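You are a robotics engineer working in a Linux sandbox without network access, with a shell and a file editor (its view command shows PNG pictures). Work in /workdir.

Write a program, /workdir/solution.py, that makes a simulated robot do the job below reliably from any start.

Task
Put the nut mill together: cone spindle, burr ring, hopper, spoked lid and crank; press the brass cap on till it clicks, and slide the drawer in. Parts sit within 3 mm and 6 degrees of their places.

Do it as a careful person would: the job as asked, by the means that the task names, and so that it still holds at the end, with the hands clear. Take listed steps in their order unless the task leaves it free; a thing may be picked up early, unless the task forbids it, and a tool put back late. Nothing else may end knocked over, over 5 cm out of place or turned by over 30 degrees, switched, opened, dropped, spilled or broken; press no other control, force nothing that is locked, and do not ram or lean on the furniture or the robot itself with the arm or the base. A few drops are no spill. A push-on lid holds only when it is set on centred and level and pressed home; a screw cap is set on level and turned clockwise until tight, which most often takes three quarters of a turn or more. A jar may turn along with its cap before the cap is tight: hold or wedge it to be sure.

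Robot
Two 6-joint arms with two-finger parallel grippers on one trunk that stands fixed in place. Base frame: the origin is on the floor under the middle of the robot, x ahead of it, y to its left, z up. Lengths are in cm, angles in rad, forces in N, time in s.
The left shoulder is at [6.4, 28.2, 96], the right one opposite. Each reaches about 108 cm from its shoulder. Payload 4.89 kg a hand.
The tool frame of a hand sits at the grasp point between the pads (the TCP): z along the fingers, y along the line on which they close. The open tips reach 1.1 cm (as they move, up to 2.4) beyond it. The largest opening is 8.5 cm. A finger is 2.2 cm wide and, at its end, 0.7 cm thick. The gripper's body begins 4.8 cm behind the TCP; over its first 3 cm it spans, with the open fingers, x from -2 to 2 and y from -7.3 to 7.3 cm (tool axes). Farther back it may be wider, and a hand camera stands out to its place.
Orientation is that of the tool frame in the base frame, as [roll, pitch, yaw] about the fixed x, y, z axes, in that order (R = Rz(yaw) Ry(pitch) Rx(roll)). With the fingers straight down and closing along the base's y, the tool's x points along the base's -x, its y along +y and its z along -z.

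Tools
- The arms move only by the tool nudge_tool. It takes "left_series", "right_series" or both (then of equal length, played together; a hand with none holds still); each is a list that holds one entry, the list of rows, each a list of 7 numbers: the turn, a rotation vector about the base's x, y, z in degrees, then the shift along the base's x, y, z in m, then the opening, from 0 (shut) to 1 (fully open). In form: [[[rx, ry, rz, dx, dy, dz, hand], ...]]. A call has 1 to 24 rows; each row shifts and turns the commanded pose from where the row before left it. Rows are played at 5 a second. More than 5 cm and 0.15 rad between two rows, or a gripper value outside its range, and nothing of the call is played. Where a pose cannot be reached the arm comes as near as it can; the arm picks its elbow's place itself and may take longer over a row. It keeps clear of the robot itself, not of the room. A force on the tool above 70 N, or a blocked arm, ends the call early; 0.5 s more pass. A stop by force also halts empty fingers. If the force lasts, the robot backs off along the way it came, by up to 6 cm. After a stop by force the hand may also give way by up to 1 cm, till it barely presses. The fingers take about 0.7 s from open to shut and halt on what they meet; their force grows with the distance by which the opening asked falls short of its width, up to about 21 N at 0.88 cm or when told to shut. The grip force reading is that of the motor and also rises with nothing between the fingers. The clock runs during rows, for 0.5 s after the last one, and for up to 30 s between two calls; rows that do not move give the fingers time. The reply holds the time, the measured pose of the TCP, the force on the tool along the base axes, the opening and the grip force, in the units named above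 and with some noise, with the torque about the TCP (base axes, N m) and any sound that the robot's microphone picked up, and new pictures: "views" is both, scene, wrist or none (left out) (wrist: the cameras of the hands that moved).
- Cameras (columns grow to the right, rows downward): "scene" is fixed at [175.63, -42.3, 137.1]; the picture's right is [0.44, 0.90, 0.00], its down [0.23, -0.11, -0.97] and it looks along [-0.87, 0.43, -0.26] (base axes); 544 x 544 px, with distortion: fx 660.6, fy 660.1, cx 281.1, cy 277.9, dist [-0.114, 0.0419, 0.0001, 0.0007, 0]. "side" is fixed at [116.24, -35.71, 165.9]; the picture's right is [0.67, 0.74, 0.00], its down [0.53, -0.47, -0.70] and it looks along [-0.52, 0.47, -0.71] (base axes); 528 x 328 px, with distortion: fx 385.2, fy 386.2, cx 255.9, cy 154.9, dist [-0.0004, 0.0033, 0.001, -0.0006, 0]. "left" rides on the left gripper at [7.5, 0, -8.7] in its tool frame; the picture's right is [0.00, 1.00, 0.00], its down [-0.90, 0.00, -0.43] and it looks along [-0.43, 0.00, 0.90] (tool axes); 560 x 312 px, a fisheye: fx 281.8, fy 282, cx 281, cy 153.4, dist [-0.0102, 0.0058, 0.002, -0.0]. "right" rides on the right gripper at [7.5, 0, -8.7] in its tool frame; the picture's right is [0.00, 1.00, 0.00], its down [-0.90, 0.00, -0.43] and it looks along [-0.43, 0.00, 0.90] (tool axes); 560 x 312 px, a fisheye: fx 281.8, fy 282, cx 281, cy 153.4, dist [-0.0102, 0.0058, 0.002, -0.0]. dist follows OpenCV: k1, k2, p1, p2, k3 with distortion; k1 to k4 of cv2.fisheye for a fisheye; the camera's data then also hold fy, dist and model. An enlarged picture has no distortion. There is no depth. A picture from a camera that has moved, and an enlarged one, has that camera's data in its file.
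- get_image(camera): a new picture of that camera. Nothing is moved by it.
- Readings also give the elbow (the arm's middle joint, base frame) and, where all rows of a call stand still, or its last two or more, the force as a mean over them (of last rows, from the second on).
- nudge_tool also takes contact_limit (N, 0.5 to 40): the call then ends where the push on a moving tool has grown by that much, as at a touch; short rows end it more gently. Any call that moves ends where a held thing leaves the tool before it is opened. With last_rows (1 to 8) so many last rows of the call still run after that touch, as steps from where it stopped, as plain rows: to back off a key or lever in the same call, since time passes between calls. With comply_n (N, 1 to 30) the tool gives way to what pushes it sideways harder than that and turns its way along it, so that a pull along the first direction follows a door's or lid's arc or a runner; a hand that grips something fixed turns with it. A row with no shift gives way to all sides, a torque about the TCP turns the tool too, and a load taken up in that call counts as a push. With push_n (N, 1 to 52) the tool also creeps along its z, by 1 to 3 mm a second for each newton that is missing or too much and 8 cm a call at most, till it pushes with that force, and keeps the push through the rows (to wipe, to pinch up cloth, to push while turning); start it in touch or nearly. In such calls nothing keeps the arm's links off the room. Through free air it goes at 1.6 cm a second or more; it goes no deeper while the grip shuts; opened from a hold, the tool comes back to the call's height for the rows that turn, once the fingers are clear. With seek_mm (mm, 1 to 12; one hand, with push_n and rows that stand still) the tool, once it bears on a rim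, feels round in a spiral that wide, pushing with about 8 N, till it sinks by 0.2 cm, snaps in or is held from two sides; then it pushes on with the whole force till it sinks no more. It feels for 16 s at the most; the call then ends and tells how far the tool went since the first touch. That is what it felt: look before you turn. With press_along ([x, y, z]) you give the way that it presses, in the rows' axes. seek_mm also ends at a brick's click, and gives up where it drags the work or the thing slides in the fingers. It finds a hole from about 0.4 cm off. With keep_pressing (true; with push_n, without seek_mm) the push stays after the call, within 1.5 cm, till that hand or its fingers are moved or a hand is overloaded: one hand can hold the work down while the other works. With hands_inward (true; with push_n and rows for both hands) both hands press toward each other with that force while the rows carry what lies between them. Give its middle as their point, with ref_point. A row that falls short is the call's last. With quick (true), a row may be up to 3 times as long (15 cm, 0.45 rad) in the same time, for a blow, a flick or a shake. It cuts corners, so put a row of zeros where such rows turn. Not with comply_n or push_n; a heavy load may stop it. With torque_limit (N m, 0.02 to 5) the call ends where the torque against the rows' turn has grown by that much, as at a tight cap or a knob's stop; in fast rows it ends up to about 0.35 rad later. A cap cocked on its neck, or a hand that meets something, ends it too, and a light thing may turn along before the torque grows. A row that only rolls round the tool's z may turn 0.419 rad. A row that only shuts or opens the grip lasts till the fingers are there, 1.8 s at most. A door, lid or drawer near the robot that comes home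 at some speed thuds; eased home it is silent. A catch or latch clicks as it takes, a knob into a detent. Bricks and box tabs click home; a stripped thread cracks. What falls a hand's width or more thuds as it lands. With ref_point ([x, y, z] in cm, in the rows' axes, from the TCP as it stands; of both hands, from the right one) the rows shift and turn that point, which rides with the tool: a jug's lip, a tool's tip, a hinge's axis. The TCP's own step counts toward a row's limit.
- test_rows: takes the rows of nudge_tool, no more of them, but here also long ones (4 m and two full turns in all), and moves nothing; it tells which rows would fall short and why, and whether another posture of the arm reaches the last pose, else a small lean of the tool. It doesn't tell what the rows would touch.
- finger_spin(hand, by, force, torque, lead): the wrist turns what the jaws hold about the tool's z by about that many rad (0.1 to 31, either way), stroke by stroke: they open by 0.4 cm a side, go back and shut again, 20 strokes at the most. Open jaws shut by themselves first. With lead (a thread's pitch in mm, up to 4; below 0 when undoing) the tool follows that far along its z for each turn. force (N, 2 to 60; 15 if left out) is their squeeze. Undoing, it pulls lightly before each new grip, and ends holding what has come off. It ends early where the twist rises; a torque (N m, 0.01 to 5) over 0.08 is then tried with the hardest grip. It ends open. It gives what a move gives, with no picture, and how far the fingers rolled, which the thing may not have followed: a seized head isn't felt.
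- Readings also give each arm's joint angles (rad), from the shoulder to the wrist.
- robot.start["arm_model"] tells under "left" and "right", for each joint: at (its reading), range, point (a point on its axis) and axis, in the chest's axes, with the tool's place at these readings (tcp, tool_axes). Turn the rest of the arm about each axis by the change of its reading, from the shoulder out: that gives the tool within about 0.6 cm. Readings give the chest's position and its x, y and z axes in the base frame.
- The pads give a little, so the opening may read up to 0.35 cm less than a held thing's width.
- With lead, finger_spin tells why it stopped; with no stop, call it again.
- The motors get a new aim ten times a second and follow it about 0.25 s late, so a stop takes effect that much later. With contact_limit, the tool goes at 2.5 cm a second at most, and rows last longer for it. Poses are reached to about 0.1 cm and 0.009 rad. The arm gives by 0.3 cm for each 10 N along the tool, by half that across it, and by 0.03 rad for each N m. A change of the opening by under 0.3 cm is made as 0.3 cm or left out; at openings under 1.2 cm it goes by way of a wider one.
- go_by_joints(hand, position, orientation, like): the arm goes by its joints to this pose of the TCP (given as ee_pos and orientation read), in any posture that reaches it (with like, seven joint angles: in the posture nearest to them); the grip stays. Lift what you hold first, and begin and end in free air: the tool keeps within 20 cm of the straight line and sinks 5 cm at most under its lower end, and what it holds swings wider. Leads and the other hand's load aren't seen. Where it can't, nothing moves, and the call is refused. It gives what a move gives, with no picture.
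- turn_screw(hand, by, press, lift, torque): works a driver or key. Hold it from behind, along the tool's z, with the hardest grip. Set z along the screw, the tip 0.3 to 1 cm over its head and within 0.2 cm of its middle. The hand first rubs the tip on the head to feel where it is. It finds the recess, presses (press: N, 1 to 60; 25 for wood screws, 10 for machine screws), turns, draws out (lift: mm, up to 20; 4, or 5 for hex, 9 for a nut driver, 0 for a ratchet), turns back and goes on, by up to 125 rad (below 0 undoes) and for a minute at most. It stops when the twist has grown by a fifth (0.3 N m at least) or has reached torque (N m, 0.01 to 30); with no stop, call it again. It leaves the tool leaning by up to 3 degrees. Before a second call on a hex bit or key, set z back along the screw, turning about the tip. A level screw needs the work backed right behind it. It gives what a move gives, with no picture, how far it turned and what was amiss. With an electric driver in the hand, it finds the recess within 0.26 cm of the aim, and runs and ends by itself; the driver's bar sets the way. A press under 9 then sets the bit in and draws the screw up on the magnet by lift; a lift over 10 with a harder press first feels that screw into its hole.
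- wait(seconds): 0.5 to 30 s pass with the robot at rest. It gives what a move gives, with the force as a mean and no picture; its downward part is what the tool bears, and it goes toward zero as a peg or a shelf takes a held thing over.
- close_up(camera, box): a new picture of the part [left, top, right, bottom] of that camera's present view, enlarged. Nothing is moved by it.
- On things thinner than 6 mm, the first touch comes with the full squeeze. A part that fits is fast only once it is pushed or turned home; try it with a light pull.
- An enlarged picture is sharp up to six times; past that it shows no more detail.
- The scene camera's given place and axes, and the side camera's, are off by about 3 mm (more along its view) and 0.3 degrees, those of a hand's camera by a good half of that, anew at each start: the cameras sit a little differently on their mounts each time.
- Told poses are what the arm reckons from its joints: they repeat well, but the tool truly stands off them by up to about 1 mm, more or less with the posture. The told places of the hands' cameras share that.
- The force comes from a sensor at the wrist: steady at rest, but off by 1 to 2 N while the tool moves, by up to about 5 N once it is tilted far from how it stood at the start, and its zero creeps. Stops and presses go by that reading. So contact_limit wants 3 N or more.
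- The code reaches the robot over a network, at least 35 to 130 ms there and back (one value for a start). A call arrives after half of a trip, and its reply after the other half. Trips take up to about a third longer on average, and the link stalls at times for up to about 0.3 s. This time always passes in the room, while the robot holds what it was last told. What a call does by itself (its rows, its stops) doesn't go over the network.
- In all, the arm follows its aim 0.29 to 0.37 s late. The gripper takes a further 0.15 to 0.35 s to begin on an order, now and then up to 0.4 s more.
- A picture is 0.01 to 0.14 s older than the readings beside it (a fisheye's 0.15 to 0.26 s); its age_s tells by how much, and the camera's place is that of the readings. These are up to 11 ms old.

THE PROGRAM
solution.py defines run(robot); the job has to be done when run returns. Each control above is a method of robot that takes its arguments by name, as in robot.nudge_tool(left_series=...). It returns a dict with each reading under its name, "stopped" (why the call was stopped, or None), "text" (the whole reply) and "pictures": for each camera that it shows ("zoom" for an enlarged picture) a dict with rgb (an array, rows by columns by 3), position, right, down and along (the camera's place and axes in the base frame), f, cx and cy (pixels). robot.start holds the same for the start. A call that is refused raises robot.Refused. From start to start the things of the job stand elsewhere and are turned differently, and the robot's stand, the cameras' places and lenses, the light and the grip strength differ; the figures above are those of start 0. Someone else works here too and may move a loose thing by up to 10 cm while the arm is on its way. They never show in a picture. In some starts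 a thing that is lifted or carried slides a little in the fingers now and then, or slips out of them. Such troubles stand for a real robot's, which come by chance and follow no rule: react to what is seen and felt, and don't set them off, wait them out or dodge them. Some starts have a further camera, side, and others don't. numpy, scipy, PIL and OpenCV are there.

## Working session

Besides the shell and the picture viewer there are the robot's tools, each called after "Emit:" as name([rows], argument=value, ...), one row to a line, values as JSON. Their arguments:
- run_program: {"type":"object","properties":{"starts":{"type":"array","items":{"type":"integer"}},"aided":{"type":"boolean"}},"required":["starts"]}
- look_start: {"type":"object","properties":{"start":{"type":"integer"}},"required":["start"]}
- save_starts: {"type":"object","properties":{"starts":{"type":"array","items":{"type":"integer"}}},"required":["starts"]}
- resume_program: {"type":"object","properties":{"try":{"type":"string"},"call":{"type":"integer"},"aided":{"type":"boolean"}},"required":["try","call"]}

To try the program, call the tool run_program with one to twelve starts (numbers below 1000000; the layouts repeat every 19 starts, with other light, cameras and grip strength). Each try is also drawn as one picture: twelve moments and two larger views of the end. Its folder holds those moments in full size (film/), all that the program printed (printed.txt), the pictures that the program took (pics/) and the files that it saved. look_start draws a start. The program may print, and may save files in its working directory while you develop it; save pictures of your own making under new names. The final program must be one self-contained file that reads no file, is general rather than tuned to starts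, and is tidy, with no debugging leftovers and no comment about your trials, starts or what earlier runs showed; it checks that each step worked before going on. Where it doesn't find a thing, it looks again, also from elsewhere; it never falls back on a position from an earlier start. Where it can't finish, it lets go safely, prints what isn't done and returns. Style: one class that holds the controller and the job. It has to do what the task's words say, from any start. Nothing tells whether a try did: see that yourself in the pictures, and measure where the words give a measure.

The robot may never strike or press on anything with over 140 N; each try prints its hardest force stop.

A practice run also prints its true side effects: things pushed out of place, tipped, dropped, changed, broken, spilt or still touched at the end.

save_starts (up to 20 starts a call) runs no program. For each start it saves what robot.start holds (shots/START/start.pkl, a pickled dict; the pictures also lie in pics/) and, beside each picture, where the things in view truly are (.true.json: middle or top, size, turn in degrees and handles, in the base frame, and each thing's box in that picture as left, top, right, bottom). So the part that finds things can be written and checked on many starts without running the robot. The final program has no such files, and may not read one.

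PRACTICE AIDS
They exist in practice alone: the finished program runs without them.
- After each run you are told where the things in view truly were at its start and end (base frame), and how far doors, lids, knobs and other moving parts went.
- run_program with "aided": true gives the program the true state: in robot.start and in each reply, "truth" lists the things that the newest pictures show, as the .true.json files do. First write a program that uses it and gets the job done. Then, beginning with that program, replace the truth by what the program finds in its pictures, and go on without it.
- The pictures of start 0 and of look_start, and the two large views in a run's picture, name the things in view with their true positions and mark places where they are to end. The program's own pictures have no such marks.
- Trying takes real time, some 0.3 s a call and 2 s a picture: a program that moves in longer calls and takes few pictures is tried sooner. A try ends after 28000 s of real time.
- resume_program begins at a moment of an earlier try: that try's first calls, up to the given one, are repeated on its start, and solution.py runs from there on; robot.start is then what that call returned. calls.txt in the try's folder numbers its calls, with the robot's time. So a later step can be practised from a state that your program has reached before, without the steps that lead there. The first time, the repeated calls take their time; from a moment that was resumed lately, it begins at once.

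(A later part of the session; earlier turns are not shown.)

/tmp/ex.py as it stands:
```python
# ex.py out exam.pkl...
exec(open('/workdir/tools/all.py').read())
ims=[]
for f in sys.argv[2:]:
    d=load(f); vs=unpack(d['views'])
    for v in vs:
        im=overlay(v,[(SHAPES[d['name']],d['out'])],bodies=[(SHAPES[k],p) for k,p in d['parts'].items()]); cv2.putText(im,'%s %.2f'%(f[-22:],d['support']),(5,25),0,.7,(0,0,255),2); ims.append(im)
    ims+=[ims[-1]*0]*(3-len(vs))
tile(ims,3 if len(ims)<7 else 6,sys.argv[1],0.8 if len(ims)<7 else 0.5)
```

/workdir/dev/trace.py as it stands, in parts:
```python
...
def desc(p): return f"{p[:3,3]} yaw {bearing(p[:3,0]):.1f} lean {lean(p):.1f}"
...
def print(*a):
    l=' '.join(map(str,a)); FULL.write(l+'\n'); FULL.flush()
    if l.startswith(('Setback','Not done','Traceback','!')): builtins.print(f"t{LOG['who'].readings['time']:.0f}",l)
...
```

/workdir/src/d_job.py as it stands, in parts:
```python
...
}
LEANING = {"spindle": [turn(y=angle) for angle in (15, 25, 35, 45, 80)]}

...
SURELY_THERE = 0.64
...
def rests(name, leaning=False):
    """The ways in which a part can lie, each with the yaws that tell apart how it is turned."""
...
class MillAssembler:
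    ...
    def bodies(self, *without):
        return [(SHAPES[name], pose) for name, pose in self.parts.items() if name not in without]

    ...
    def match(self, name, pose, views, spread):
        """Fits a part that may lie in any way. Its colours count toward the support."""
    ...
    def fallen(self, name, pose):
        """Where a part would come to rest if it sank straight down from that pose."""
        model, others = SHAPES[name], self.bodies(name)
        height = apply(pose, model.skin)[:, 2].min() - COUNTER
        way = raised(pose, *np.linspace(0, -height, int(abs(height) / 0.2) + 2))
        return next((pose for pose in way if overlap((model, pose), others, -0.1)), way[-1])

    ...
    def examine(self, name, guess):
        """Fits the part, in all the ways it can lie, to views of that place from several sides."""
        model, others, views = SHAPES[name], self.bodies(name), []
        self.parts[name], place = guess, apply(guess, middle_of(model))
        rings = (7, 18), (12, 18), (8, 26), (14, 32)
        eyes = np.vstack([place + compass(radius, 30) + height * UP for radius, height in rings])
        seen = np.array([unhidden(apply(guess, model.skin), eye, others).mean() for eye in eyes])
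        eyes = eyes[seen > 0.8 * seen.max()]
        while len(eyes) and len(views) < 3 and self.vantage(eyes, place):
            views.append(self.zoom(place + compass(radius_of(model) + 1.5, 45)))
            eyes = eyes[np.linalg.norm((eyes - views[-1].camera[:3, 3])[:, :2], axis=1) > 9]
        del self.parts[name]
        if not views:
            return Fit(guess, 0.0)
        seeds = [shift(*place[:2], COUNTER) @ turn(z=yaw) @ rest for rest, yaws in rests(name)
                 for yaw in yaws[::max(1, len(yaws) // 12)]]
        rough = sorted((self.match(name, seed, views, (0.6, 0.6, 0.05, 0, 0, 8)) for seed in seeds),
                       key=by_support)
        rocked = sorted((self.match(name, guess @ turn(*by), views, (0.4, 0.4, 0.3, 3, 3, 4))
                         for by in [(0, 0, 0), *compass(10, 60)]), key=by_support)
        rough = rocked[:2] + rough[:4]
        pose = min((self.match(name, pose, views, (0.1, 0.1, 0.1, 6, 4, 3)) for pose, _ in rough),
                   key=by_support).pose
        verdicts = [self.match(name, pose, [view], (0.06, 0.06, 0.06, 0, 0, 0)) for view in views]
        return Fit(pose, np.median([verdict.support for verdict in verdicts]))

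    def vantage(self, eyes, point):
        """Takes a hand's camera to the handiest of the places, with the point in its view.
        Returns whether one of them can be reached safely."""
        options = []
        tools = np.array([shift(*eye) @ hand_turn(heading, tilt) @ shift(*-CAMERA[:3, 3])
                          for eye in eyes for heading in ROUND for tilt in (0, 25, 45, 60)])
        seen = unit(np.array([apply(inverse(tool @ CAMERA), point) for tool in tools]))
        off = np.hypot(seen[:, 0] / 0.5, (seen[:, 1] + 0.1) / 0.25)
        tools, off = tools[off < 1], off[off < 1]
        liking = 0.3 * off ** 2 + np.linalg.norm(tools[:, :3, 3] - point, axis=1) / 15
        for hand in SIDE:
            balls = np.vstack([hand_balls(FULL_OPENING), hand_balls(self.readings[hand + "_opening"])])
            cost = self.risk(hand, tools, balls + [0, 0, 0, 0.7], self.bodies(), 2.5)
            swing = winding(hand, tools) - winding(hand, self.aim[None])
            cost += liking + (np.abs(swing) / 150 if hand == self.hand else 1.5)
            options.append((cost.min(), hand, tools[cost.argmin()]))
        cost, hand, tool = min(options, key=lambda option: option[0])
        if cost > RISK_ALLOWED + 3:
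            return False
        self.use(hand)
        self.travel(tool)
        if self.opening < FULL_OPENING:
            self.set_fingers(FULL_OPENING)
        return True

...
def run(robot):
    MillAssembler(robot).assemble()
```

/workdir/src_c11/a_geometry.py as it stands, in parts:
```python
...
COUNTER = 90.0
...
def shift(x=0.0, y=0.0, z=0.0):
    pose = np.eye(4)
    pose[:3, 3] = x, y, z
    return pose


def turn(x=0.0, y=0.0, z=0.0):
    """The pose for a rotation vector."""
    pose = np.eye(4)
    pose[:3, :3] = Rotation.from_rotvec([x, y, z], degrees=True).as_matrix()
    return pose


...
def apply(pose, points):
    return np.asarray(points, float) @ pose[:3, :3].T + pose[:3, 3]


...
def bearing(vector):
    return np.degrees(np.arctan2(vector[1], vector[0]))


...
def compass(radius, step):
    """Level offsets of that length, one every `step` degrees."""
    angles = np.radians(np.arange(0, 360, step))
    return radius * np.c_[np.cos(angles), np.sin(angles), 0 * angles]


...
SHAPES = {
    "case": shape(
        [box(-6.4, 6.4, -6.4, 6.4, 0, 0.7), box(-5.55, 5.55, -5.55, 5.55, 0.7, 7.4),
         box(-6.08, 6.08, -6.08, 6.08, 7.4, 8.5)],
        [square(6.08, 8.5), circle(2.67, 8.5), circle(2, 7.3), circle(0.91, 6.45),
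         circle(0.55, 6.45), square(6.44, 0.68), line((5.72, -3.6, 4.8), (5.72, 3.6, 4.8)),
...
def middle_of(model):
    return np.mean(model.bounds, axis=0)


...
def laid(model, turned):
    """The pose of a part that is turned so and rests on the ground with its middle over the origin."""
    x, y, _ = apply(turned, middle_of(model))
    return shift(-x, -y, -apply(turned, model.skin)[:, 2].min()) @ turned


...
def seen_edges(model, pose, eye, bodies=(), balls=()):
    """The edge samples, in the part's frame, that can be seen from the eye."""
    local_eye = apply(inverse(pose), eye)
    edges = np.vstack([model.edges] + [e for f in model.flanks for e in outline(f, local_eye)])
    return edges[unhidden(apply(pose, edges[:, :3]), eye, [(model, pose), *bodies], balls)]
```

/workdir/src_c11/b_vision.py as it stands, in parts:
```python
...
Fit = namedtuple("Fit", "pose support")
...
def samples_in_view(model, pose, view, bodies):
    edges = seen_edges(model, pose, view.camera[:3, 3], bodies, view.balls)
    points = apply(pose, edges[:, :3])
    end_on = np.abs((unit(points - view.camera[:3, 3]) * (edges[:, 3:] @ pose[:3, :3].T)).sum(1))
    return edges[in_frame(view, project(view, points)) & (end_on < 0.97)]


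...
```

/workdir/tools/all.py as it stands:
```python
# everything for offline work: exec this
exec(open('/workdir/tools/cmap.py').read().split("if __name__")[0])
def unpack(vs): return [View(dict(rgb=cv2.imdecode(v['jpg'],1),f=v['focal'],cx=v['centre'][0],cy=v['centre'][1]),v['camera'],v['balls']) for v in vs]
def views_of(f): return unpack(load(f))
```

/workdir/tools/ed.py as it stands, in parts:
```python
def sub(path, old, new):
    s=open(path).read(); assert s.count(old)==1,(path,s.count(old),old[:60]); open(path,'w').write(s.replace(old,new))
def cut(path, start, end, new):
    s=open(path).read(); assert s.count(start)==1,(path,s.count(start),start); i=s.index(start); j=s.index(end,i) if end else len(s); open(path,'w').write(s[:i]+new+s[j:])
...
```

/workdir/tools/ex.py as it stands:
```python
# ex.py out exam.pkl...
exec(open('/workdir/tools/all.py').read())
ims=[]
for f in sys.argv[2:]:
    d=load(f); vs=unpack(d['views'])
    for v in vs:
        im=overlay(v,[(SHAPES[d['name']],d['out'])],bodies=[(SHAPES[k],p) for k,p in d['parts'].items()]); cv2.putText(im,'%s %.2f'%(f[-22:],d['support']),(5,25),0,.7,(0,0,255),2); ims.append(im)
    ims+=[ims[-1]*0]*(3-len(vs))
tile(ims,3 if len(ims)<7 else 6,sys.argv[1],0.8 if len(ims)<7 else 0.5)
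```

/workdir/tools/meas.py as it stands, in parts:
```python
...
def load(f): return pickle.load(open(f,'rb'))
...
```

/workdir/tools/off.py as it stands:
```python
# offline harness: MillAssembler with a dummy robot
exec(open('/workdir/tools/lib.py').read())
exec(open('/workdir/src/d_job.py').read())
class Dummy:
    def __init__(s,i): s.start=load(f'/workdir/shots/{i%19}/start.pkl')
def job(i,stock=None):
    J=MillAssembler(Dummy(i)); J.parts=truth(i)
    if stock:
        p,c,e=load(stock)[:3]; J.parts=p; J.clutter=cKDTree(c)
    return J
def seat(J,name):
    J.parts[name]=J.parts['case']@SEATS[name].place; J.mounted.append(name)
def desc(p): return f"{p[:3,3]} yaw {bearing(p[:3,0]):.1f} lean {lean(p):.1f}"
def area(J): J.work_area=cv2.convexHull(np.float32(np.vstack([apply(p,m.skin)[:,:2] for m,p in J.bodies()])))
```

View /tmp/a.png

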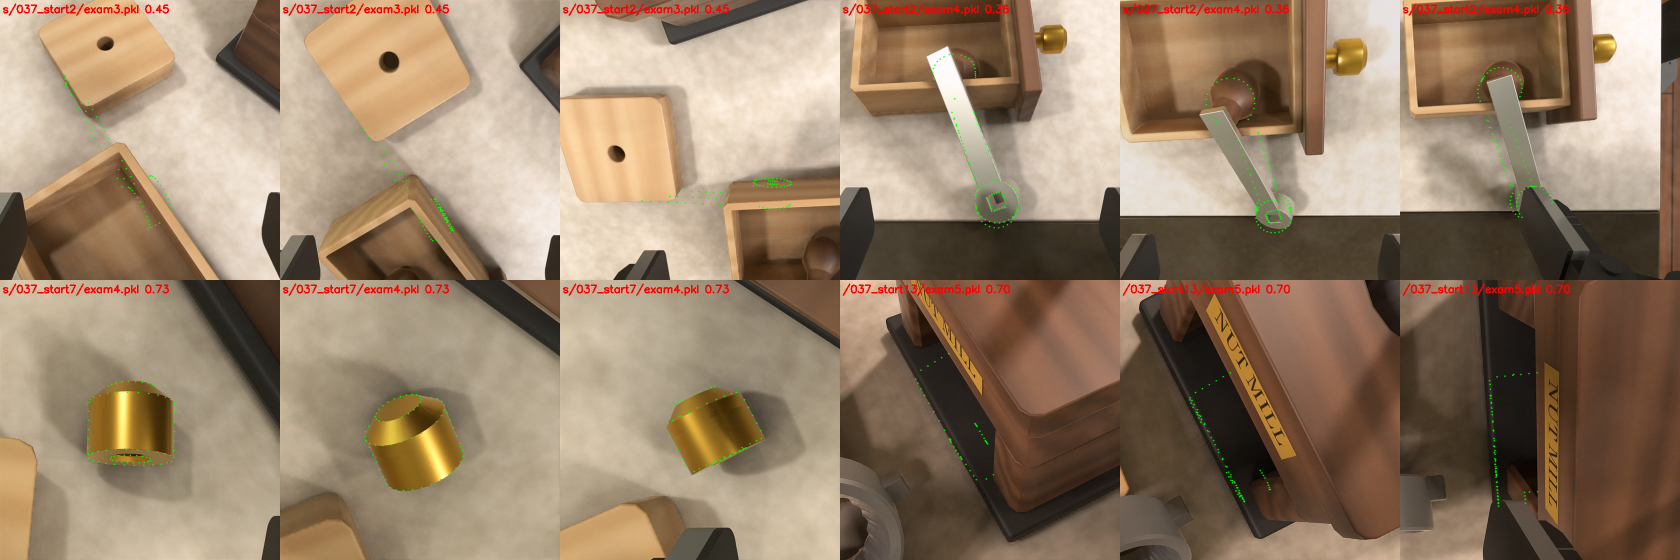

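```bash
cd /workdir && timeout 200 python3 tools/ex.py /tmp/a.png runs/037_start13/exam9.pkl runs/037_start13/exam14.pkl; grep -n "SLIP" runs/037_start13/log.txt; sed -n 1,60p tools/mc.py; cat tools/cmap.py
```

```text
45:!SLIP ring at [ 57.29  -5.18 100.36] yaw 13.9 lean 0.1 case [63.76  4.82] heard 
# mc.py seed n [parts...]: random fallen poses -> does make_ready converge?
exec(open('/workdir/tools/all.py').read())
ST=load('/workdir/tools/stands.pkl')
def show(J,n,p):
    T=J.parts[n]@p.hold; G=p.goal@p.hold
    return f"{p.hand[0]} tilt {np.degrees(np.arcsin(T[2,0]*.99999)):.0f}->{np.degrees(np.arcsin(G[2,0])):.0f} c {p.cost:.1f} ->lean {lean(p.goal):.0f}"
def scene(L,name,rng,wi=None):
    J=job(L); J.parts=dict(ST[L][0]); J.clutter=cKDTree(ST[L][1]); J.work_area=ST[L][2]
    for n in list(SEATS)[:list(SEATS).index(name)]:
        if n=='crank': J.parts[n]=J.plan_mount(n).goal; J.mounted.append(n)
        else: seat(J,n)
    a,b=J.parts[name][:3,3].copy(),J.parts['case'][:3,3]; R=rests(name); m=SHAPES[name]
    wi=rng.integers(len(R)) if wi is None else wi
    while True:
        p=a+(b-a)*rng.uniform(0,0.9)+rng.normal(0,4,3)
        T=shift(p[0],p[1],90)@turn(z=rng.uniform(0,360))@R[wi][0]
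        if J.room_around(apply(T,m.skin),set(J.parts)-{name}).min()>0.1 and not overlap((m,T),J.bodies(name)) and cv2.pointPolygonTest(J.work_area,(p[0],p[1]),True)>-3: break
    J.parts[name]=T; return J
def trial(J,name):
    log=[]
    def relay(n,p):
        log.append("relay "+(n+" " if n!=name else "")+show(J,n,p)); J.put_at.setdefault(n,[]).append(p.goal[:3,3])
        if np.isinf(p.cost): raise Setback('inf')
        J.parts[n]=p.goal; log.append(p.cost)
    J.relay=relay
    def shove(n,p):
        log.append('SHOVE '+show(J,n,p)+str((p.goal-J.parts[n])[:2,3]))
        if np.isinf(p.cost): raise Setback('inf')
        J.parts[n]=shift(*(p.goal-J.parts[n])[:3,3]*6/7)@J.parts[n]; log.append(p.cost)
    J.shove=shove
    try: J.make_ready(name); p=J.plan_mount(name); log.append('mount '+show(J,name,p)); log.append(p.cost)
    except Setback as e: log.append(str(e)); log.append(np.inf)
    return max(x for x in log if not isinstance(x,str)),[x for x in log if isinstance(x,str)]
if __name__=='__main__' and len(sys.argv)>2:
    for k in ([int(x) for x in sys.argv[1].split(',')] if ',' in sys.argv[1] else range(int(sys.argv[1]),int(sys.argv[1])+int(sys.argv[2]))):
        rng=np.random.default_rng(k); names=sys.argv[3:] or list(SEATS); name=names[k%len(names)]; L=int(rng.integers(19))
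        J=scene(L,name,rng); T=J.parts[name]; t=time.time()
        gap=J.room_around(apply(T,SHAPES[name].skin),set(J.parts)-{name}).min()
        c,log=trial(J,name)
        print('BAD' if np.isinf(c) else 'hi ' if c>14 else 'ok ',k,L,name,'lean %.0f gap %.1f'%(lean(T),gap),' | '.join(log),'%.0fs'%(time.time()-t))
# cmap.py out stock.pkl... : top-view map of parts and clutter (x up, y left)
exec(open('/workdir/tools/off.py').read())
JET=cv2.applyColorMap(np.arange(256,dtype=np.uint8)[None],cv2.COLORMAP_JET)[0]
def cmap(parts,pts,title=''):
    S=6; im=np.full((int(80*S),int(116*S),3),255,np.uint8)
    uv=lambda p:(int((67-p[1])*S),int((115-p[0])*S))
    for x in range(40,115,10): cv2.line(im,uv((x,67)),uv((x,-49)),(230,230,230)); cv2.putText(im,str(x),uv((x,67)),0,.4,(0,0,0))
    for y in range(-40,67,10): cv2.line(im,uv((35,y)),uv((115,y)),(230,230,230)); cv2.putText(im,str(y),uv((36,y)),0,.4,(0,0,0))
    for p in pts[np.argsort(pts[:,2])]:
        c=JET[int(min(255,(p[2]-90)*20))]; cv2.circle(im,uv(p),2,tuple(map(int,c)),-1)
    for n,T in parts.items():
        for p in apply(T,SHAPES[n].edges[:,:3]): cv2.circle(im,uv(p),1,(0,0,0),-1)
        cv2.putText(im,n,uv(T[:3,3]),0,.4,(200,0,200))
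    cv2.putText(im,title,(60,14),0,.5,(0,0,255)); return im
if __name__=='__main__' and len(sys.argv)>2:
    ims=[cmap(*load(f)[:2],f) for f in sys.argv[2:]]
    if len(ims)%2: ims.append(ims[0]*0)
    cv2.imwrite(sys.argv[1],np.vstack([np.hstack(ims[i:i+2]) for i in range(0,len(ims),2)]))
```

View /tmp/a.png

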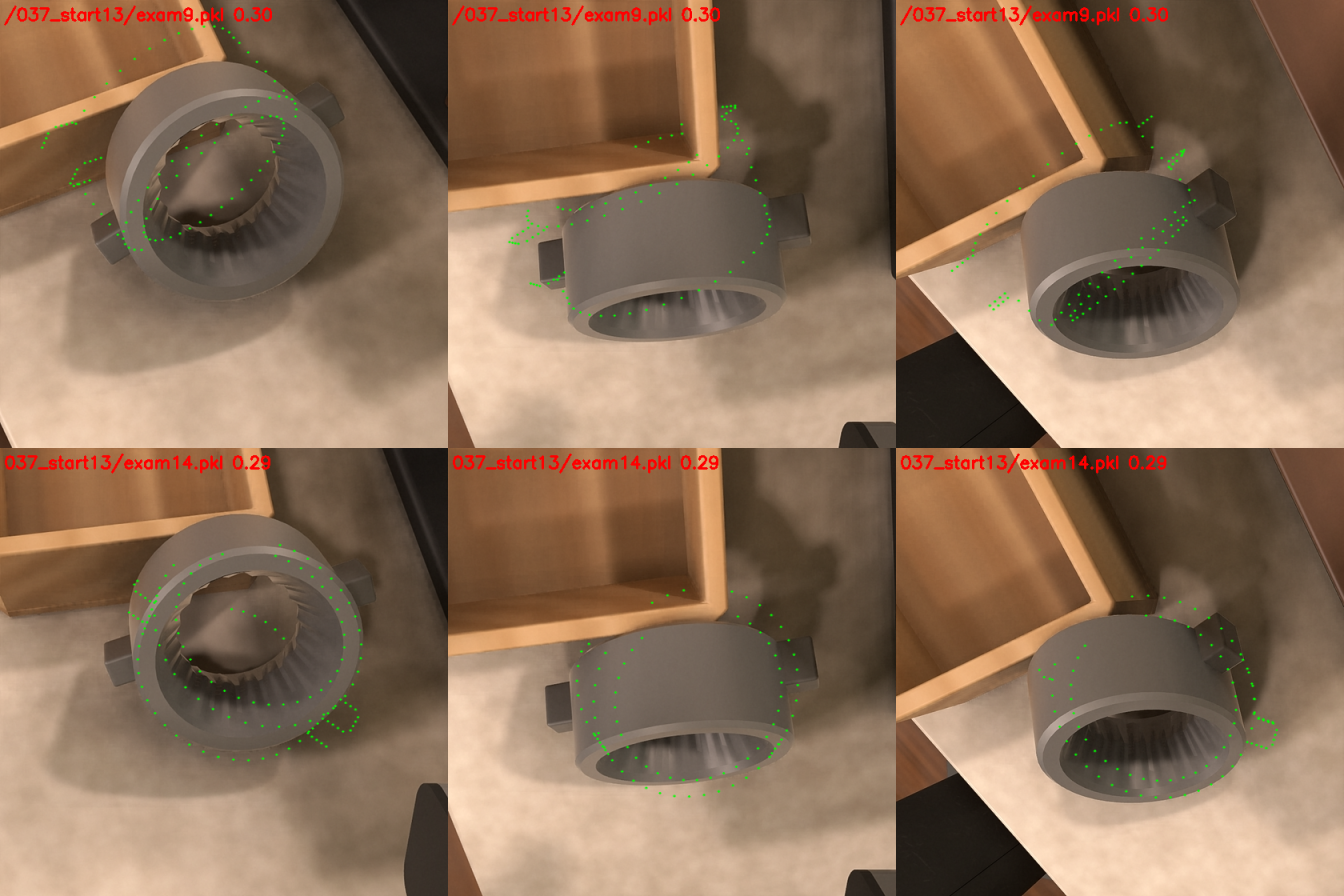

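```bash
cd /workdir && for r in 021 022 023 024 025 026 027 028 029 030 031 032 033 034 036; do n=$(ls -d runs/${r}_* 2>/dev/null | wc -l); echo "run $r: $n starts"; for d in runs/${r}_*; do grep -H -A3 "!SLIP" $d/log.txt 2>/dev/null | grep -E "SLIP|EXAM" | sed 's/runs\///; s/\/log.txt//' | cut -c1-150; done; done
```

```text
run 021: 6 starts
021_start1:!SLIP lid at [ 72.17  -1.21 107.08] yaw 6.8 lean 0.4 case [79.98 14.47] heard thud
021_start1-EXAM 1 lid guess [73.35 -4.55 90.  ] yaw 8.0 lean 0.0 -> 0.72 [73.28 -4.74 89.95] yaw 127.0 lean 1.0
021_start6:!SLIP lid at [ 79.85 -16.77 101.78] yaw 3.6 lean 0.4 case [82.43  0.53] heard 
021_start6-EXAM 2 lid guess [ 76.9  -18.47  90.  ] yaw 10.3 lean 0.0 -> 0.91 [ 77.05 -18.4   89.88] yaw 11.0 lean 0.0
run 022: 6 starts
022_start28:!SLIP hopper at [ 59.01  -8.79 100.06] yaw 0.1 lean 0.5 case [64.08  2.  ] heard 
022_start29:!SLIP lid at [ 60.28   0.8  102.62] yaw 113.6 lean 0.1 case [67.06 12.37] heard 
022_start29:!SLIP cap at [49.15 45.83 93.1 ] yaw 0.0 lean 0.0 case [67.01 12.42] heard 
022_start30:!SLIP ring at [75.76 -6.32 95.68] yaw 137.8 lean 0.3 case [60.43 -2.96] heard 
run 023: 6 starts
023_start37:!SLIP drawer at [53.86  0.63 93.03] yaw -132.3 lean 0.3 case [68.29 -3.48] heard 
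run 024: 4 starts
024_start16:!SLIP spindle at [87.01 29.34 96.66] yaw 81.9 lean 0.2 case [87.65 17.77] heard 
024_start32:!SLIP crank at [57.79 25.38 99.09] yaw -107.0 lean 0.6 case [64.16  3.42] heard 
024_start33:!SLIP spindle at [73.99  6.39 96.56] yaw 71.5 lean 0.5 case [71.29 -6.34] heard 
024_start36:!SLIP spindle at [77.57 29.56 95.28] yaw 7.1 lean 0.1 case [75.31 17.79] heard 
run 025: 4 starts
025_start16:!SLIP spindle at [84.63 31.24 99.04] yaw 80.5 lean 19.8 case [87.65 17.72] heard 
025_start16:!SLIP spindle at [ 84.54  37.25 103.05] yaw 161.0 lean 99.8 case [87.72 17.58] heard 
025_start16:!SLIP spindle at [77.18  2.67 95.07] yaw -112.3 lean 96.7 case [87.73 17.6 ] heard 
025_start16:!SLIP spindle at [75.54 19.77 94.91] yaw 91.3 lean 96.2 case [87.63 17.58] heard 
025_start16:!SLIP cap at [ 75.29  19.26 103.1 ] yaw -3.6 lean 19.8 case [87.78 17.53] heard 
025_start32:!SLIP spindle at [70.54 19.56 97.21] yaw 84.8 lean 20.2 case [63.79  4.79] heard 
025_start33:!SLIP spindle at [74.03  6.43 96.65] yaw 73.5 lean 0.2 case [71.29 -6.35] heard 
025_start33:!SLIP cap at [73.75 25.05 97.75] yaw -0.5 lean 19.5 case [71.3  -6.66] heard 
025_start36:!SLIP spindle at [80.56 32.42 98.97] yaw 2.8 lean 19.7 case [75.37 17.88] heard 
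025_start36:!SLIP cap at [66.53 43.35 96.19] yaw -1.6 lean 20.3 case [75.45 17.8 ] heard 
run 026: 3 starts
026_start16:!SLIP spindle at [86.59 32.84 97.22] yaw 72.2 lean 19.9 case [87.66 17.72] heard 
026_start32:!SLIP spindle at [70.09 19.91 95.87] yaw 85.2 lean 20.0 case [63.73  4.8 ] heard 
026_start36:!SLIP spindle at [78.3  31.62 97.72] yaw 5.5 lean 19.9 case [75.35 17.69] heard 
026_start36:!SLIP cap at [66.49 43.27 96.08] yaw -1.6 lean 20.0 case [75.4  17.59] heard 
run 027: 10 starts
027_start103:!SLIP crank at [69.26 21.9  93.06] yaw 124.1 lean 0.2 case [75.67 -3.38] heard 
027_start103:!SLIP crank at [69.32 21.95 93.07] yaw 124.3 lean 1.2 case [75.64 -3.31] heard 
027_start103:!SLIP crank at [76.66 29.5  93.82] yaw -179.3 lean 1.2 case [91.66 46.71] heard thud
run 028: 6 starts
028_start112:!SLIP drawer at [69.47 35.32 93.26] yaw 99.6 lean 0.3 case [75.54 17.6 ] heard 
run 029: 9 starts
029_start105:!SLIP ring at [ 67.21  12.43 109.54] yaw 160.5 lean 0.1 case [67.11 12.37] heard 
029_start109:!SLIP ring at [58.15 -9.76 92.96] yaw 24.7 lean 0.1 case [71.41 -6.5 ] heard 
029_start114:!SLIP ring at [ 85.4  -11.2   92.98] yaw 89.7 lean 0.4 case [77.6  12.21] heard 
029_start116:!SLIP crank at [91.12 24.33 95.02] yaw 162.6 lean 0.6 case [76.03  7.97] heard 
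029_start116:!SLIP drawer at [72.99 27.16 92.89] yaw -177.3 lean 0.0 case [76.13  7.93] heard 
run 030: 9 starts
030_start105:!SLIP lid at [ 59.5   -2.34 108.61] yaw 113.2 lean 0.3 case [67.09 12.33] heard thud
030_start105:!SLIP crank at [60.09 54.87 96.31] yaw -107.8 lean 44.1 case [67.19 12.39] heard 
030_start105:!SLIP crank at [58.71 53.2  92.88] yaw -12.1 lean 76.3 case [67.19 12.4 ] heard 
run 031: 6 starts
run 032: 1 starts
032_start105:!SLIP crank at [59.64 52.08 93.29] yaw -94.7 lean 0.6 case [67.19 12.39] heard 
032_start105-EXAM 1 crank guess [59.92 51.84 90.  ] yaw -95.2 lean 0.0 -> 0.33 [59.49 50.77 89.95] yaw -88.6 lean 0.4
032_start105:!SLIP crank at [59.43 50.85 93.07] yaw -88.4 lean 0.3 case [67.19 12.39] heard 
032_start105-EXAM 4 crank guess [59.45 50.79 90.  ] yaw -88.2 lean 0.0 -> 0.84 [59.42 51.4  90.11] yaw -88.4 lean 0.7
run 033: 9 starts
033_start105:!SLIP ring at [53.11 11.49 93.02] yaw 143.6 lean 0.1 case [67.13 12.33] heard 
033_start126:!SLIP crank at [80.62 27.28 92.94] yaw -136.8 lean 1.4 case [69.68  6.4 ] heard 
033_start126:!SLIP crank at [82.5  28.25 93.14] yaw -155.3 lean 0.9 case [69.43  6.71] heard 
run 034: 9 starts
034_start133:!SLIP crank at [73.27 26.09 90.26] yaw 115.1 lean 1.8 case [77.64 12.04] heard 
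034_start133:!SLIP crank at [73.33 25.83 93.08] yaw 115.2 lean 0.9 case [77.61 12.03] heard 
034_start139:!SLIP cap at [ 87.07   5.27 105.36] yaw -6.4 lean 0.1 case [82.61  0.21] heard thud
034_start140:!SLIP lid at [ 65.29 -15.87  92.92] yaw 9.7 lean 0.0 case [78.85 14.64] heard 
run 036: 9 starts
036_start142:!SLIP hopper at [ 59.67 -11.65  92.94] yaw 0.1 lean 0.1 case [64.1  2.2] heard 
```

```bash
cd /workdir && cp -r src src_c12 && ls runs/*/exam*.pkl | awk -F/ '{print $2}' | sort | uniq -c | tr '\n' ' '; echo; grep -n "examine" -A14 dev/trace.py | head -40; cat tools/off.py; grep -n "def seen_edges" -A22 src/a_geometry.py; grep -n "def laid" -A8 src/a_geometry.py; grep -n "def middle_of" -A8 src/a_geometry.py
```

```text
      2 017_start2       2 017_start3       8 018_start16       5 018_start5       1 018_start7       3 019_start2       1 021_start1       2 021_start6       1 022_start23       3 022_start28       4 022_start29       2 022_start30       1 022_start31       1 023_start37      28 024_start16       6 024_start32      28 024_start33      19 024_start36      14 025_start16      28 025_start32       3 025_start33       9 025_start36       9 026_start16      20 026_start32       5 026_start36       7 027_start103       1 027_start106       1 027_start108       1 028_start111       1 028_start112       1 028_start113      22 029_start101       8 029_start105       1 029_start109       1 029_start114       2 029_start116       1 030_start101       3 030_start105       2 030_start122       5 032_start105       1 033_start105       1 033_start125       2 033_start126       1 033_start129       2 034_start133       1 034_start136      11 034_start139       1 034_start140       3 035_start139       2 036_start142       2 036_start143       1 036_start144       1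 036_start146       1 036_start147       1 036_start150       6 037_start109      17 037_start110      15 037_start13      14 037_start2       2 037_start4       5 037_start7 
53:    def examine(s,name,guess):
54:        LOG['mute']=[]; r=super().examine(name,guess); got=LOG.pop('mute')
55-        if got:
56-            s.ne=getattr(s,'ne',0)+1; pickle.dump(dict(name=name,guess=guess,parts=dict(s.parts),out=r.pose,support=r.support,views=pack(got[0])),open(f'exam{s.ne}.pkl','wb'))
57-        print('EXAM',getattr(s,'ne',0),name,'guess',desc(guess),'-> %.2f'%r.support,desc(r.pose)); return r
58-    def survey(s):
59-        vs=super().survey(); s.ns=getattr(s,'ns',0)+1
60-        pickle.dump(pack(vs),open(f'survey{s.ns}.pkl','wb')); return vs
61-    def take_stock(s):
62-        t=time.process_time()
63-        try: super().take_stock()
64-        finally: s.after_stock(t)
65-    def after_stock(s,t):
66-        print('STOCK cpu',round(time.process_time()-t,1),'t',s.readings['time'],{h:e[:3,3] for h,e in s.camera_error.items()})
67-        for n,p in s.parts.items(): print('  ',n,desc(p))
68-        pickle.dump((s.parts,s.clutter.data,s.camera_error,s.mounted,s.work_area),open(f'stock{s.ns}.pkl','wb'))
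# offline harness: MillAssembler with a dummy robot
exec(open('/workdir/tools/lib.py').read())
exec(open('/workdir/src/d_job.py').read())
class Dummy:
    def __init__(s,i): s.start=load(f'/workdir/shots/{i%19}/start.pkl')
def job(i,stock=None):
    J=MillAssembler(Dummy(i)); J.parts=truth(i)
    if stock:
        p,c,e=load(stock)[:3]; J.parts=p; J.clutter=cKDTree(c)
    return J
def seat(J,name):
    J.parts[name]=J.parts['case']@SEATS[name].place; J.mounted.append(name)
def desc(p): return f"{p[:3,3]} yaw {bearing(p[:3,0]):.1f} lean {lean(p):.1f}"
def area(J): J.work_area=cv2.convexHull(np.float32(np.vstack([apply(p,m.skin)[:,:2] for m,p in J.bodies()])))
333:def seen_edges(model, pose, eye, bodies=(), balls=()):
334-    """The edge samples, in the part's frame, that can be seen from the eye."""
335-    local_eye = apply(inverse(pose), eye)
336-    edges = np.vstack([model.edges] + [e for f in model.flanks for e in outline(f, local_eye)])
337-    return edges[unhidden(apply(pose, edges[:, :3]), eye, [(model, pose), *bodies], balls)]
338-
339-
281:def laid(model, turned):
282-    """The pose of a part that is turned so and rests on the ground with its middle over the origin."""
283-    x, y, _ = apply(turned, middle_of(model))
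284-    return shift(-x, -y, -apply(turned, model.skin)[:, 2].min()) @ turned
285-
286-
287-def distance(model, pose, points, within=0.0):
288-    """Signed distance from a part; farther off than `within`, that from the box around it."""
289-    local = apply(inverse(pose), np.reshape(points, (-1, 3)))
272:def middle_of(model):
273-    return np.mean(model.bounds, axis=0)
274-
275-
276-def radius_of(model):
277-    low, high = model.bounds
278-    return (high - low).max() / 2
279-
280-
```

```bash
cd /workdir && cat tools/ed.py && cat > /tmp/e.py <<'EOF'
exec(open('/workdir/tools/ed.py').read())
sub(D,'''        """Fits the part, in all the ways it can lie, to views of that place from several sides."""
''','''        """Looks at that place from several sides, and makes out how the part lies there."""
''')
cut(D,'''        if not views:
            return Fit(guess, 0.0)
''','''    def vantage(''','''        return self.make_out(name, guess, views) if views else Fit(guess, 0.0)

    def make_out(self, name, guess, views):
        """Fits the part in all the ways it can rest, and if none fits well, as if it leant on
        something."""
        model = SHAPES[name]
        spot = shift(*apply(guess, middle_of(model))[:2], COUNTER)

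        def best_of(seeds, spread, count):
            fits = [self.match(name, seed, views, spread) for seed in seeds]
            return [pose for pose, _ in sorted(fits, key=by_support)[:count]]

        def verdict(poses):
            pose = best_of(poses, (0.1, 0.1, 0.1, 6, 4, 3), 1)[0]
            fits = [self.match(name, pose, [view], (0.06, 0.06, 0.06, 0, 0, 0)) for view in views]
            return Fit(pose, np.median([found.support for found in fits]))

        resting = [spot @ turn(z=yaw) @ rest for rest, yaws in rests(name)
                   for yaw in yaws[::max(1, len(yaws) // 12)]]
        rocked = [guess @ turn(*by) for by in [(0, 0, 0), *compass(10, 60)]]
        found = verdict(best_of(resting, (0.6, 0.6, 0.05, 0, 0, 8), 4)
                        + best_of(rocked, (0.4, 0.4, 0.3, 3, 3, 4), 2))
        if found.support < SURELY_THERE:
            level = laid(model, turn(z=bearing(guess[:3, 0])))
            leant = [self.fallen(name, shift(z=3) @ spot @ laid(model, turn(*by) @ level))
                     for angle in PROPPED[name] for by in compass(angle, 30)]
            for spread, count in (((0.6, 0.6, 0.4, 6, 6, 6), 8), ((0.2, 0.2, 0.2, 10, 6, 6), 4)):
                leant = best_of(leant, spread, count)
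            found = min(found, verdict(leant), key=by_support)
        return found

''')
sub(D,'''LEANING = {''','''PROPPED = {"spindle": (25, 50, 70), "ring": (25, 55, 125, 155), "hopper": (20, 40, 140, 160),
           "lid": (20, 40), "crank": (20, 40), "cap": (30, 60, 120, 150), "drawer": (15, 30)}
LEANING = {''')
EOF
python3 /tmp/e.py && cat > tools/reexam.py <<'EOF'
# reexam.py exam.pkl... : rerun make_out on saved views
exec(open('/workdir/tools/all.py').read())
for f in sys.argv[1:]:
    d=load(f); vs=unpack(d['views']); J=job(0); J.parts={k:p for k,p in d['parts'].items() if k!=d['name']}; t=time.time()
    r=J.make_out(d['name'],d['guess'],vs); m=SHAPES[d['name']]
    share=np.median([len(samples_in_view(m,r.pose,v,J.bodies()))/max(1,len(seen_edges(m,r.pose,v.camera[:3,3]))) for v in vs])
    print(f[5:-4],d['name'],'%.2f -> %.2f'%(d['support'],r.support),'share %.2f'%share,desc(r.pose),'%.0fs'%(time.time()-t),flush=True)
    d['out']=r.pose; d['support']=r.support; pickle.dump(d,open('/tmp/re_'+f[5:].replace('/','_'),'wb'))
EOF
timeout 500 python3 -u tools/reexam.py runs/037_start13/exam{9,14,5,7,2}.pkl runs/037_start2/exam{4,10}.pkl
```

```text
def sub(path, old, new):
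    s=open(path).read(); assert s.count(old)==1,(path,s.count(old),old[:60]); open(path,'w').write(s.replace(old,new))
def cut(path, start, end, new):
    s=open(path).read(); assert s.count(start)==1,(path,s.count(start),start); i=s.index(start); j=s.index(end,i) if end else len(s); open(path,'w').write(s[:i]+new+s[j:])
A,B,C,D=['/workdir/src/%s.py'%n for n in ('a_geometry','b_vision','c_arm','d_job')]
037_start13/exam9 ring 0.30 -> 0.59 share 1.00 [51.49  2.48 92.02] yaw 85.0 lean 51.4 163s
037_start13/exam14 ring 0.29 -> 0.46 share 1.00 [51.32  2.47 91.86] yaw 25.6 lean 51.7 142s
037_start13/exam5 ring 0.70 -> 0.70 share 0.51 [57.16  3.71 91.96] yaw -78.1 lean 74.9 65s
037_start13/exam7 ring 0.71 -> 0.71 share 0.53 [57.13  5.33 92.06] yaw -75.6 lean 74.9 61s
```

```bash
cd /workdir && uptime && cat > /tmp/p.py <<'EOF'
exec(open('/workdir/tools/all.py').read())
import cProfile,pstats
d=load('runs/037_start13/exam9.pkl'); vs=unpack(d['views']); J=job(0); J.parts={k:p for k,p in d['parts'].items() if k!=d['name']}
cProfile.run("[J.match('ring',turn(z=0)@d['guess']@turn(z=a),vs,(0.6,0.6,0.05,0,0,8)) for a in range(0,100,10)]",'/tmp/prof')
pstats.Stats('/tmp/prof').sort_stats('cumtime').print_stats(16)
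EOF
timeout 300 python3 /tmp/p.py | cut -c1-130 | tail -22; sed -n 287,332p src/a_geometry.py; timeout 100 python3 tools/ex.py /tmp/a.png /tmp/re_037_start13_exam9.pkl /tmp/re_037_start13_exam14.pkl
```

```text
 05:18:39 up 15:23,  0 users,  load average: 0.78, 0.94, 2.07
   Ordered by: cumulative time
   List reduced from 217 to 16 due to restriction <16>

   ncalls  tottime  percall  cumtime  percall filename:lineno(function)
        1    0.000    0.000   13.144   13.144 {built-in method builtins.exec}
        1    0.000    0.000   13.144   13.144 <string>:1(<module>)
       10    0.000    0.000   13.143    1.314 <string>:436(match)
       10    0.029    0.003   12.915    1.291 <string>:143(fit)
       20    2.134    0.107    8.033    0.402 <string>:81(best_on_grid)
       20    0.037    0.002    4.573    0.229 <string>:121(refine)
    14156    3.785    0.000    3.792    0.000 <string>:45(apply)
     4810    2.112    0.000    3.708    0.001 <string>:37(project)
      260    0.011    0.000    3.516    0.014 <string>:74(samples_in_view)
      290    0.657    0.002    3.503    0.012 <string>:316(unhidden)
      260    0.011    0.000    3.448    0.013 <string>:333(seen_edges)
     2770    0.215    0.000    2.496    0.001 <string>:287(distance)
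     5055    0.806    0.000    1.459    0.000 <string>:253(solid_distance)
    20129    0.920    0.000    0.920    0.000 {method 'reduce' of 'numpy.ufunc' objects}
      560    0.049    0.000    0.637    0.001 <string>:64(sight)


def distance(model, pose, points, within=0.0):
    """Signed distance from a part; farther off than `within`, that from the box around it."""
    local = apply(inverse(pose), np.reshape(points, (-1, 3)))
    result = solid_distance(model.bounds, local)
    near = result <= within
    if near.any():
        exact = np.min([solid_distance(solid, local[near]) for solid in model.solids], axis=0)
        for cut in model.cuts:
            exact = np.maximum(exact, -solid_distance(cut, local[near]))
        result[near] = exact
    return result.reshape(np.shape(points)[:-1])


def outline(flank, eye):
    """The lines and arcs along which a lathe turns away from the eye."""
    x, y, z = apply(inverse(flank.frame), eye)
    edges, limits = [], []
    for (r0, z0), (r1, z1) in zip(flank.profile, flank.profile[1:]):
        limits.append((r0 + (r1 - r0) * (z - z0) / (z1 - z0)) / (np.hypot(x, y) + 1e-9))
        if abs(limits[-1]) < 0.6:
            for angle in np.arctan2(y, x) + np.arccos(limits[-1]) * np.array([1, -1]):
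                ends = [(r * np.cos(angle), r * np.sin(angle), h) for r, h in ((r0, z0), (r1, z1))]
                edges.append(line(*apply(flank.frame, ends)))
    for (r, h), below, above in zip(flank.profile[1:], limits, limits[1:]):
        facing = circle(r, h)[:, :2] @ (x, y) / (r * np.hypot(x, y) + 1e-9)
        edges.append(circle(r, h, flank.frame)[(above < facing) & (facing < below)])
    return edges


def unhidden(points, eye, bodies, balls=()):
    """Which points the eye sees past the (model, pose) bodies and the (x, y, z, radius) balls."""
    rays = unit(eye - points)
    steps = np.r_[0.12, 0.2, np.arange(0.3, 20, 0.2)]
    probes = points[:, None] + rays[:, None] * steps[:, None]
    beyond = steps > np.linalg.norm(eye - points, axis=1)[:, None]
    seen = np.ones(len(points), bool)
    for model, pose in bodies:
        seen[seen] = ((distance(model, pose, probes[seen]) > -0.02) | beyond[seen]).all(axis=1)
    if len(balls):
        to_ball = balls[None, :, :3] - points[:, None]
        along = np.maximum((to_ball * rays[:, None]).sum(axis=2), 0)
        miss = np.linalg.norm(to_ball - along[..., None] * rays[:, None], axis=2)
        seen &= (miss > balls[:, 3]).all(axis=1)
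    return seen
```

View /tmp/a.png

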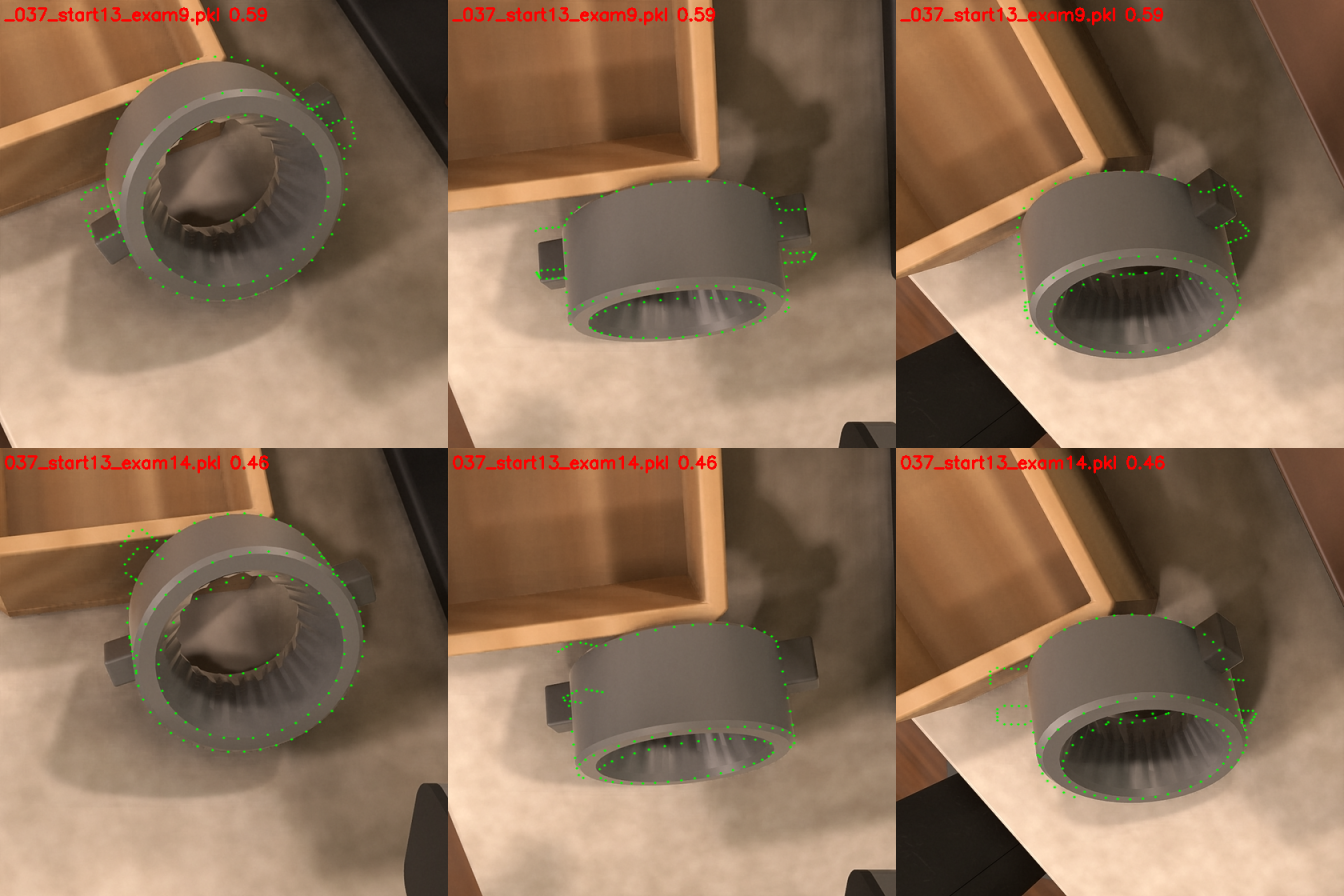

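```bash
cd /workdir && sed -n 1,75p src/a_geometry.py
```

```text
"""Puts the nut mill together. Lengths are in cm, angles in degrees, forces in N.

The hand cameras find every part by matching a model of its edges. A part is measured again in
the fingers, next to its seat and by the same camera, so that the camera's own errors cancel.
"""
from collections import namedtuple
from contextlib import contextmanager
from functools import lru_cache
from itertools import product

import cv2
import numpy as np
from scipy.sparse.csgraph import connected_components, dijkstra
from scipy.spatial import cKDTree
from scipy.spatial.transform import Rotation

COUNTER = 90.0
UP = np.array([0.0, 0.0, 1.0])
SIDE = {"left": 1, "right": -1}


# ---------------------------------------------------------------- poses (4 x 4 matrices)

def shift(x=0.0, y=0.0, z=0.0):
    pose = np.eye(4)
    pose[:3, 3] = x, y, z
    return pose


def turn(x=0.0, y=0.0, z=0.0):
    """The pose for a rotation vector."""
    pose = np.eye(4)
    pose[:3, :3] = Rotation.from_rotvec([x, y, z], degrees=True).as_matrix()
    return pose


def turn_between(start, end):
    return Rotation.from_matrix(end[:3, :3] @ start[:3, :3].T).as_rotvec(degrees=True)


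def inverse(pose):
    return np.linalg.inv(pose)


def apply(pose, points):
    return np.asarray(points, float) @ pose[:3, :3].T + pose[:3, 3]


def wrap(angle, period=360.0):
    return (angle + period / 2) % period - period / 2


def bearing(vector):
    return np.degrees(np.arctan2(vector[1], vector[0]))


def lean(pose):
    return np.degrees(np.arccos(np.clip(pose[2, 2], -1, 1)))


def upright(pose):
    return shift(*pose[:3, 3]) @ turn(z=bearing(pose[:3, 0]))


def compass(radius, step):
    """Level offsets of that length, one every `step` degrees."""
    angles = np.radians(np.arange(0, 360, step))
    return radius * np.c_[np.cos(angles), np.sin(angles), 0 * angles]


def unit(vectors):
    return vectors / (np.linalg.norm(vectors, axis=-1, keepdims=True) + 1e-12)


# ---------------------------------------------------------------- models of the parts
```

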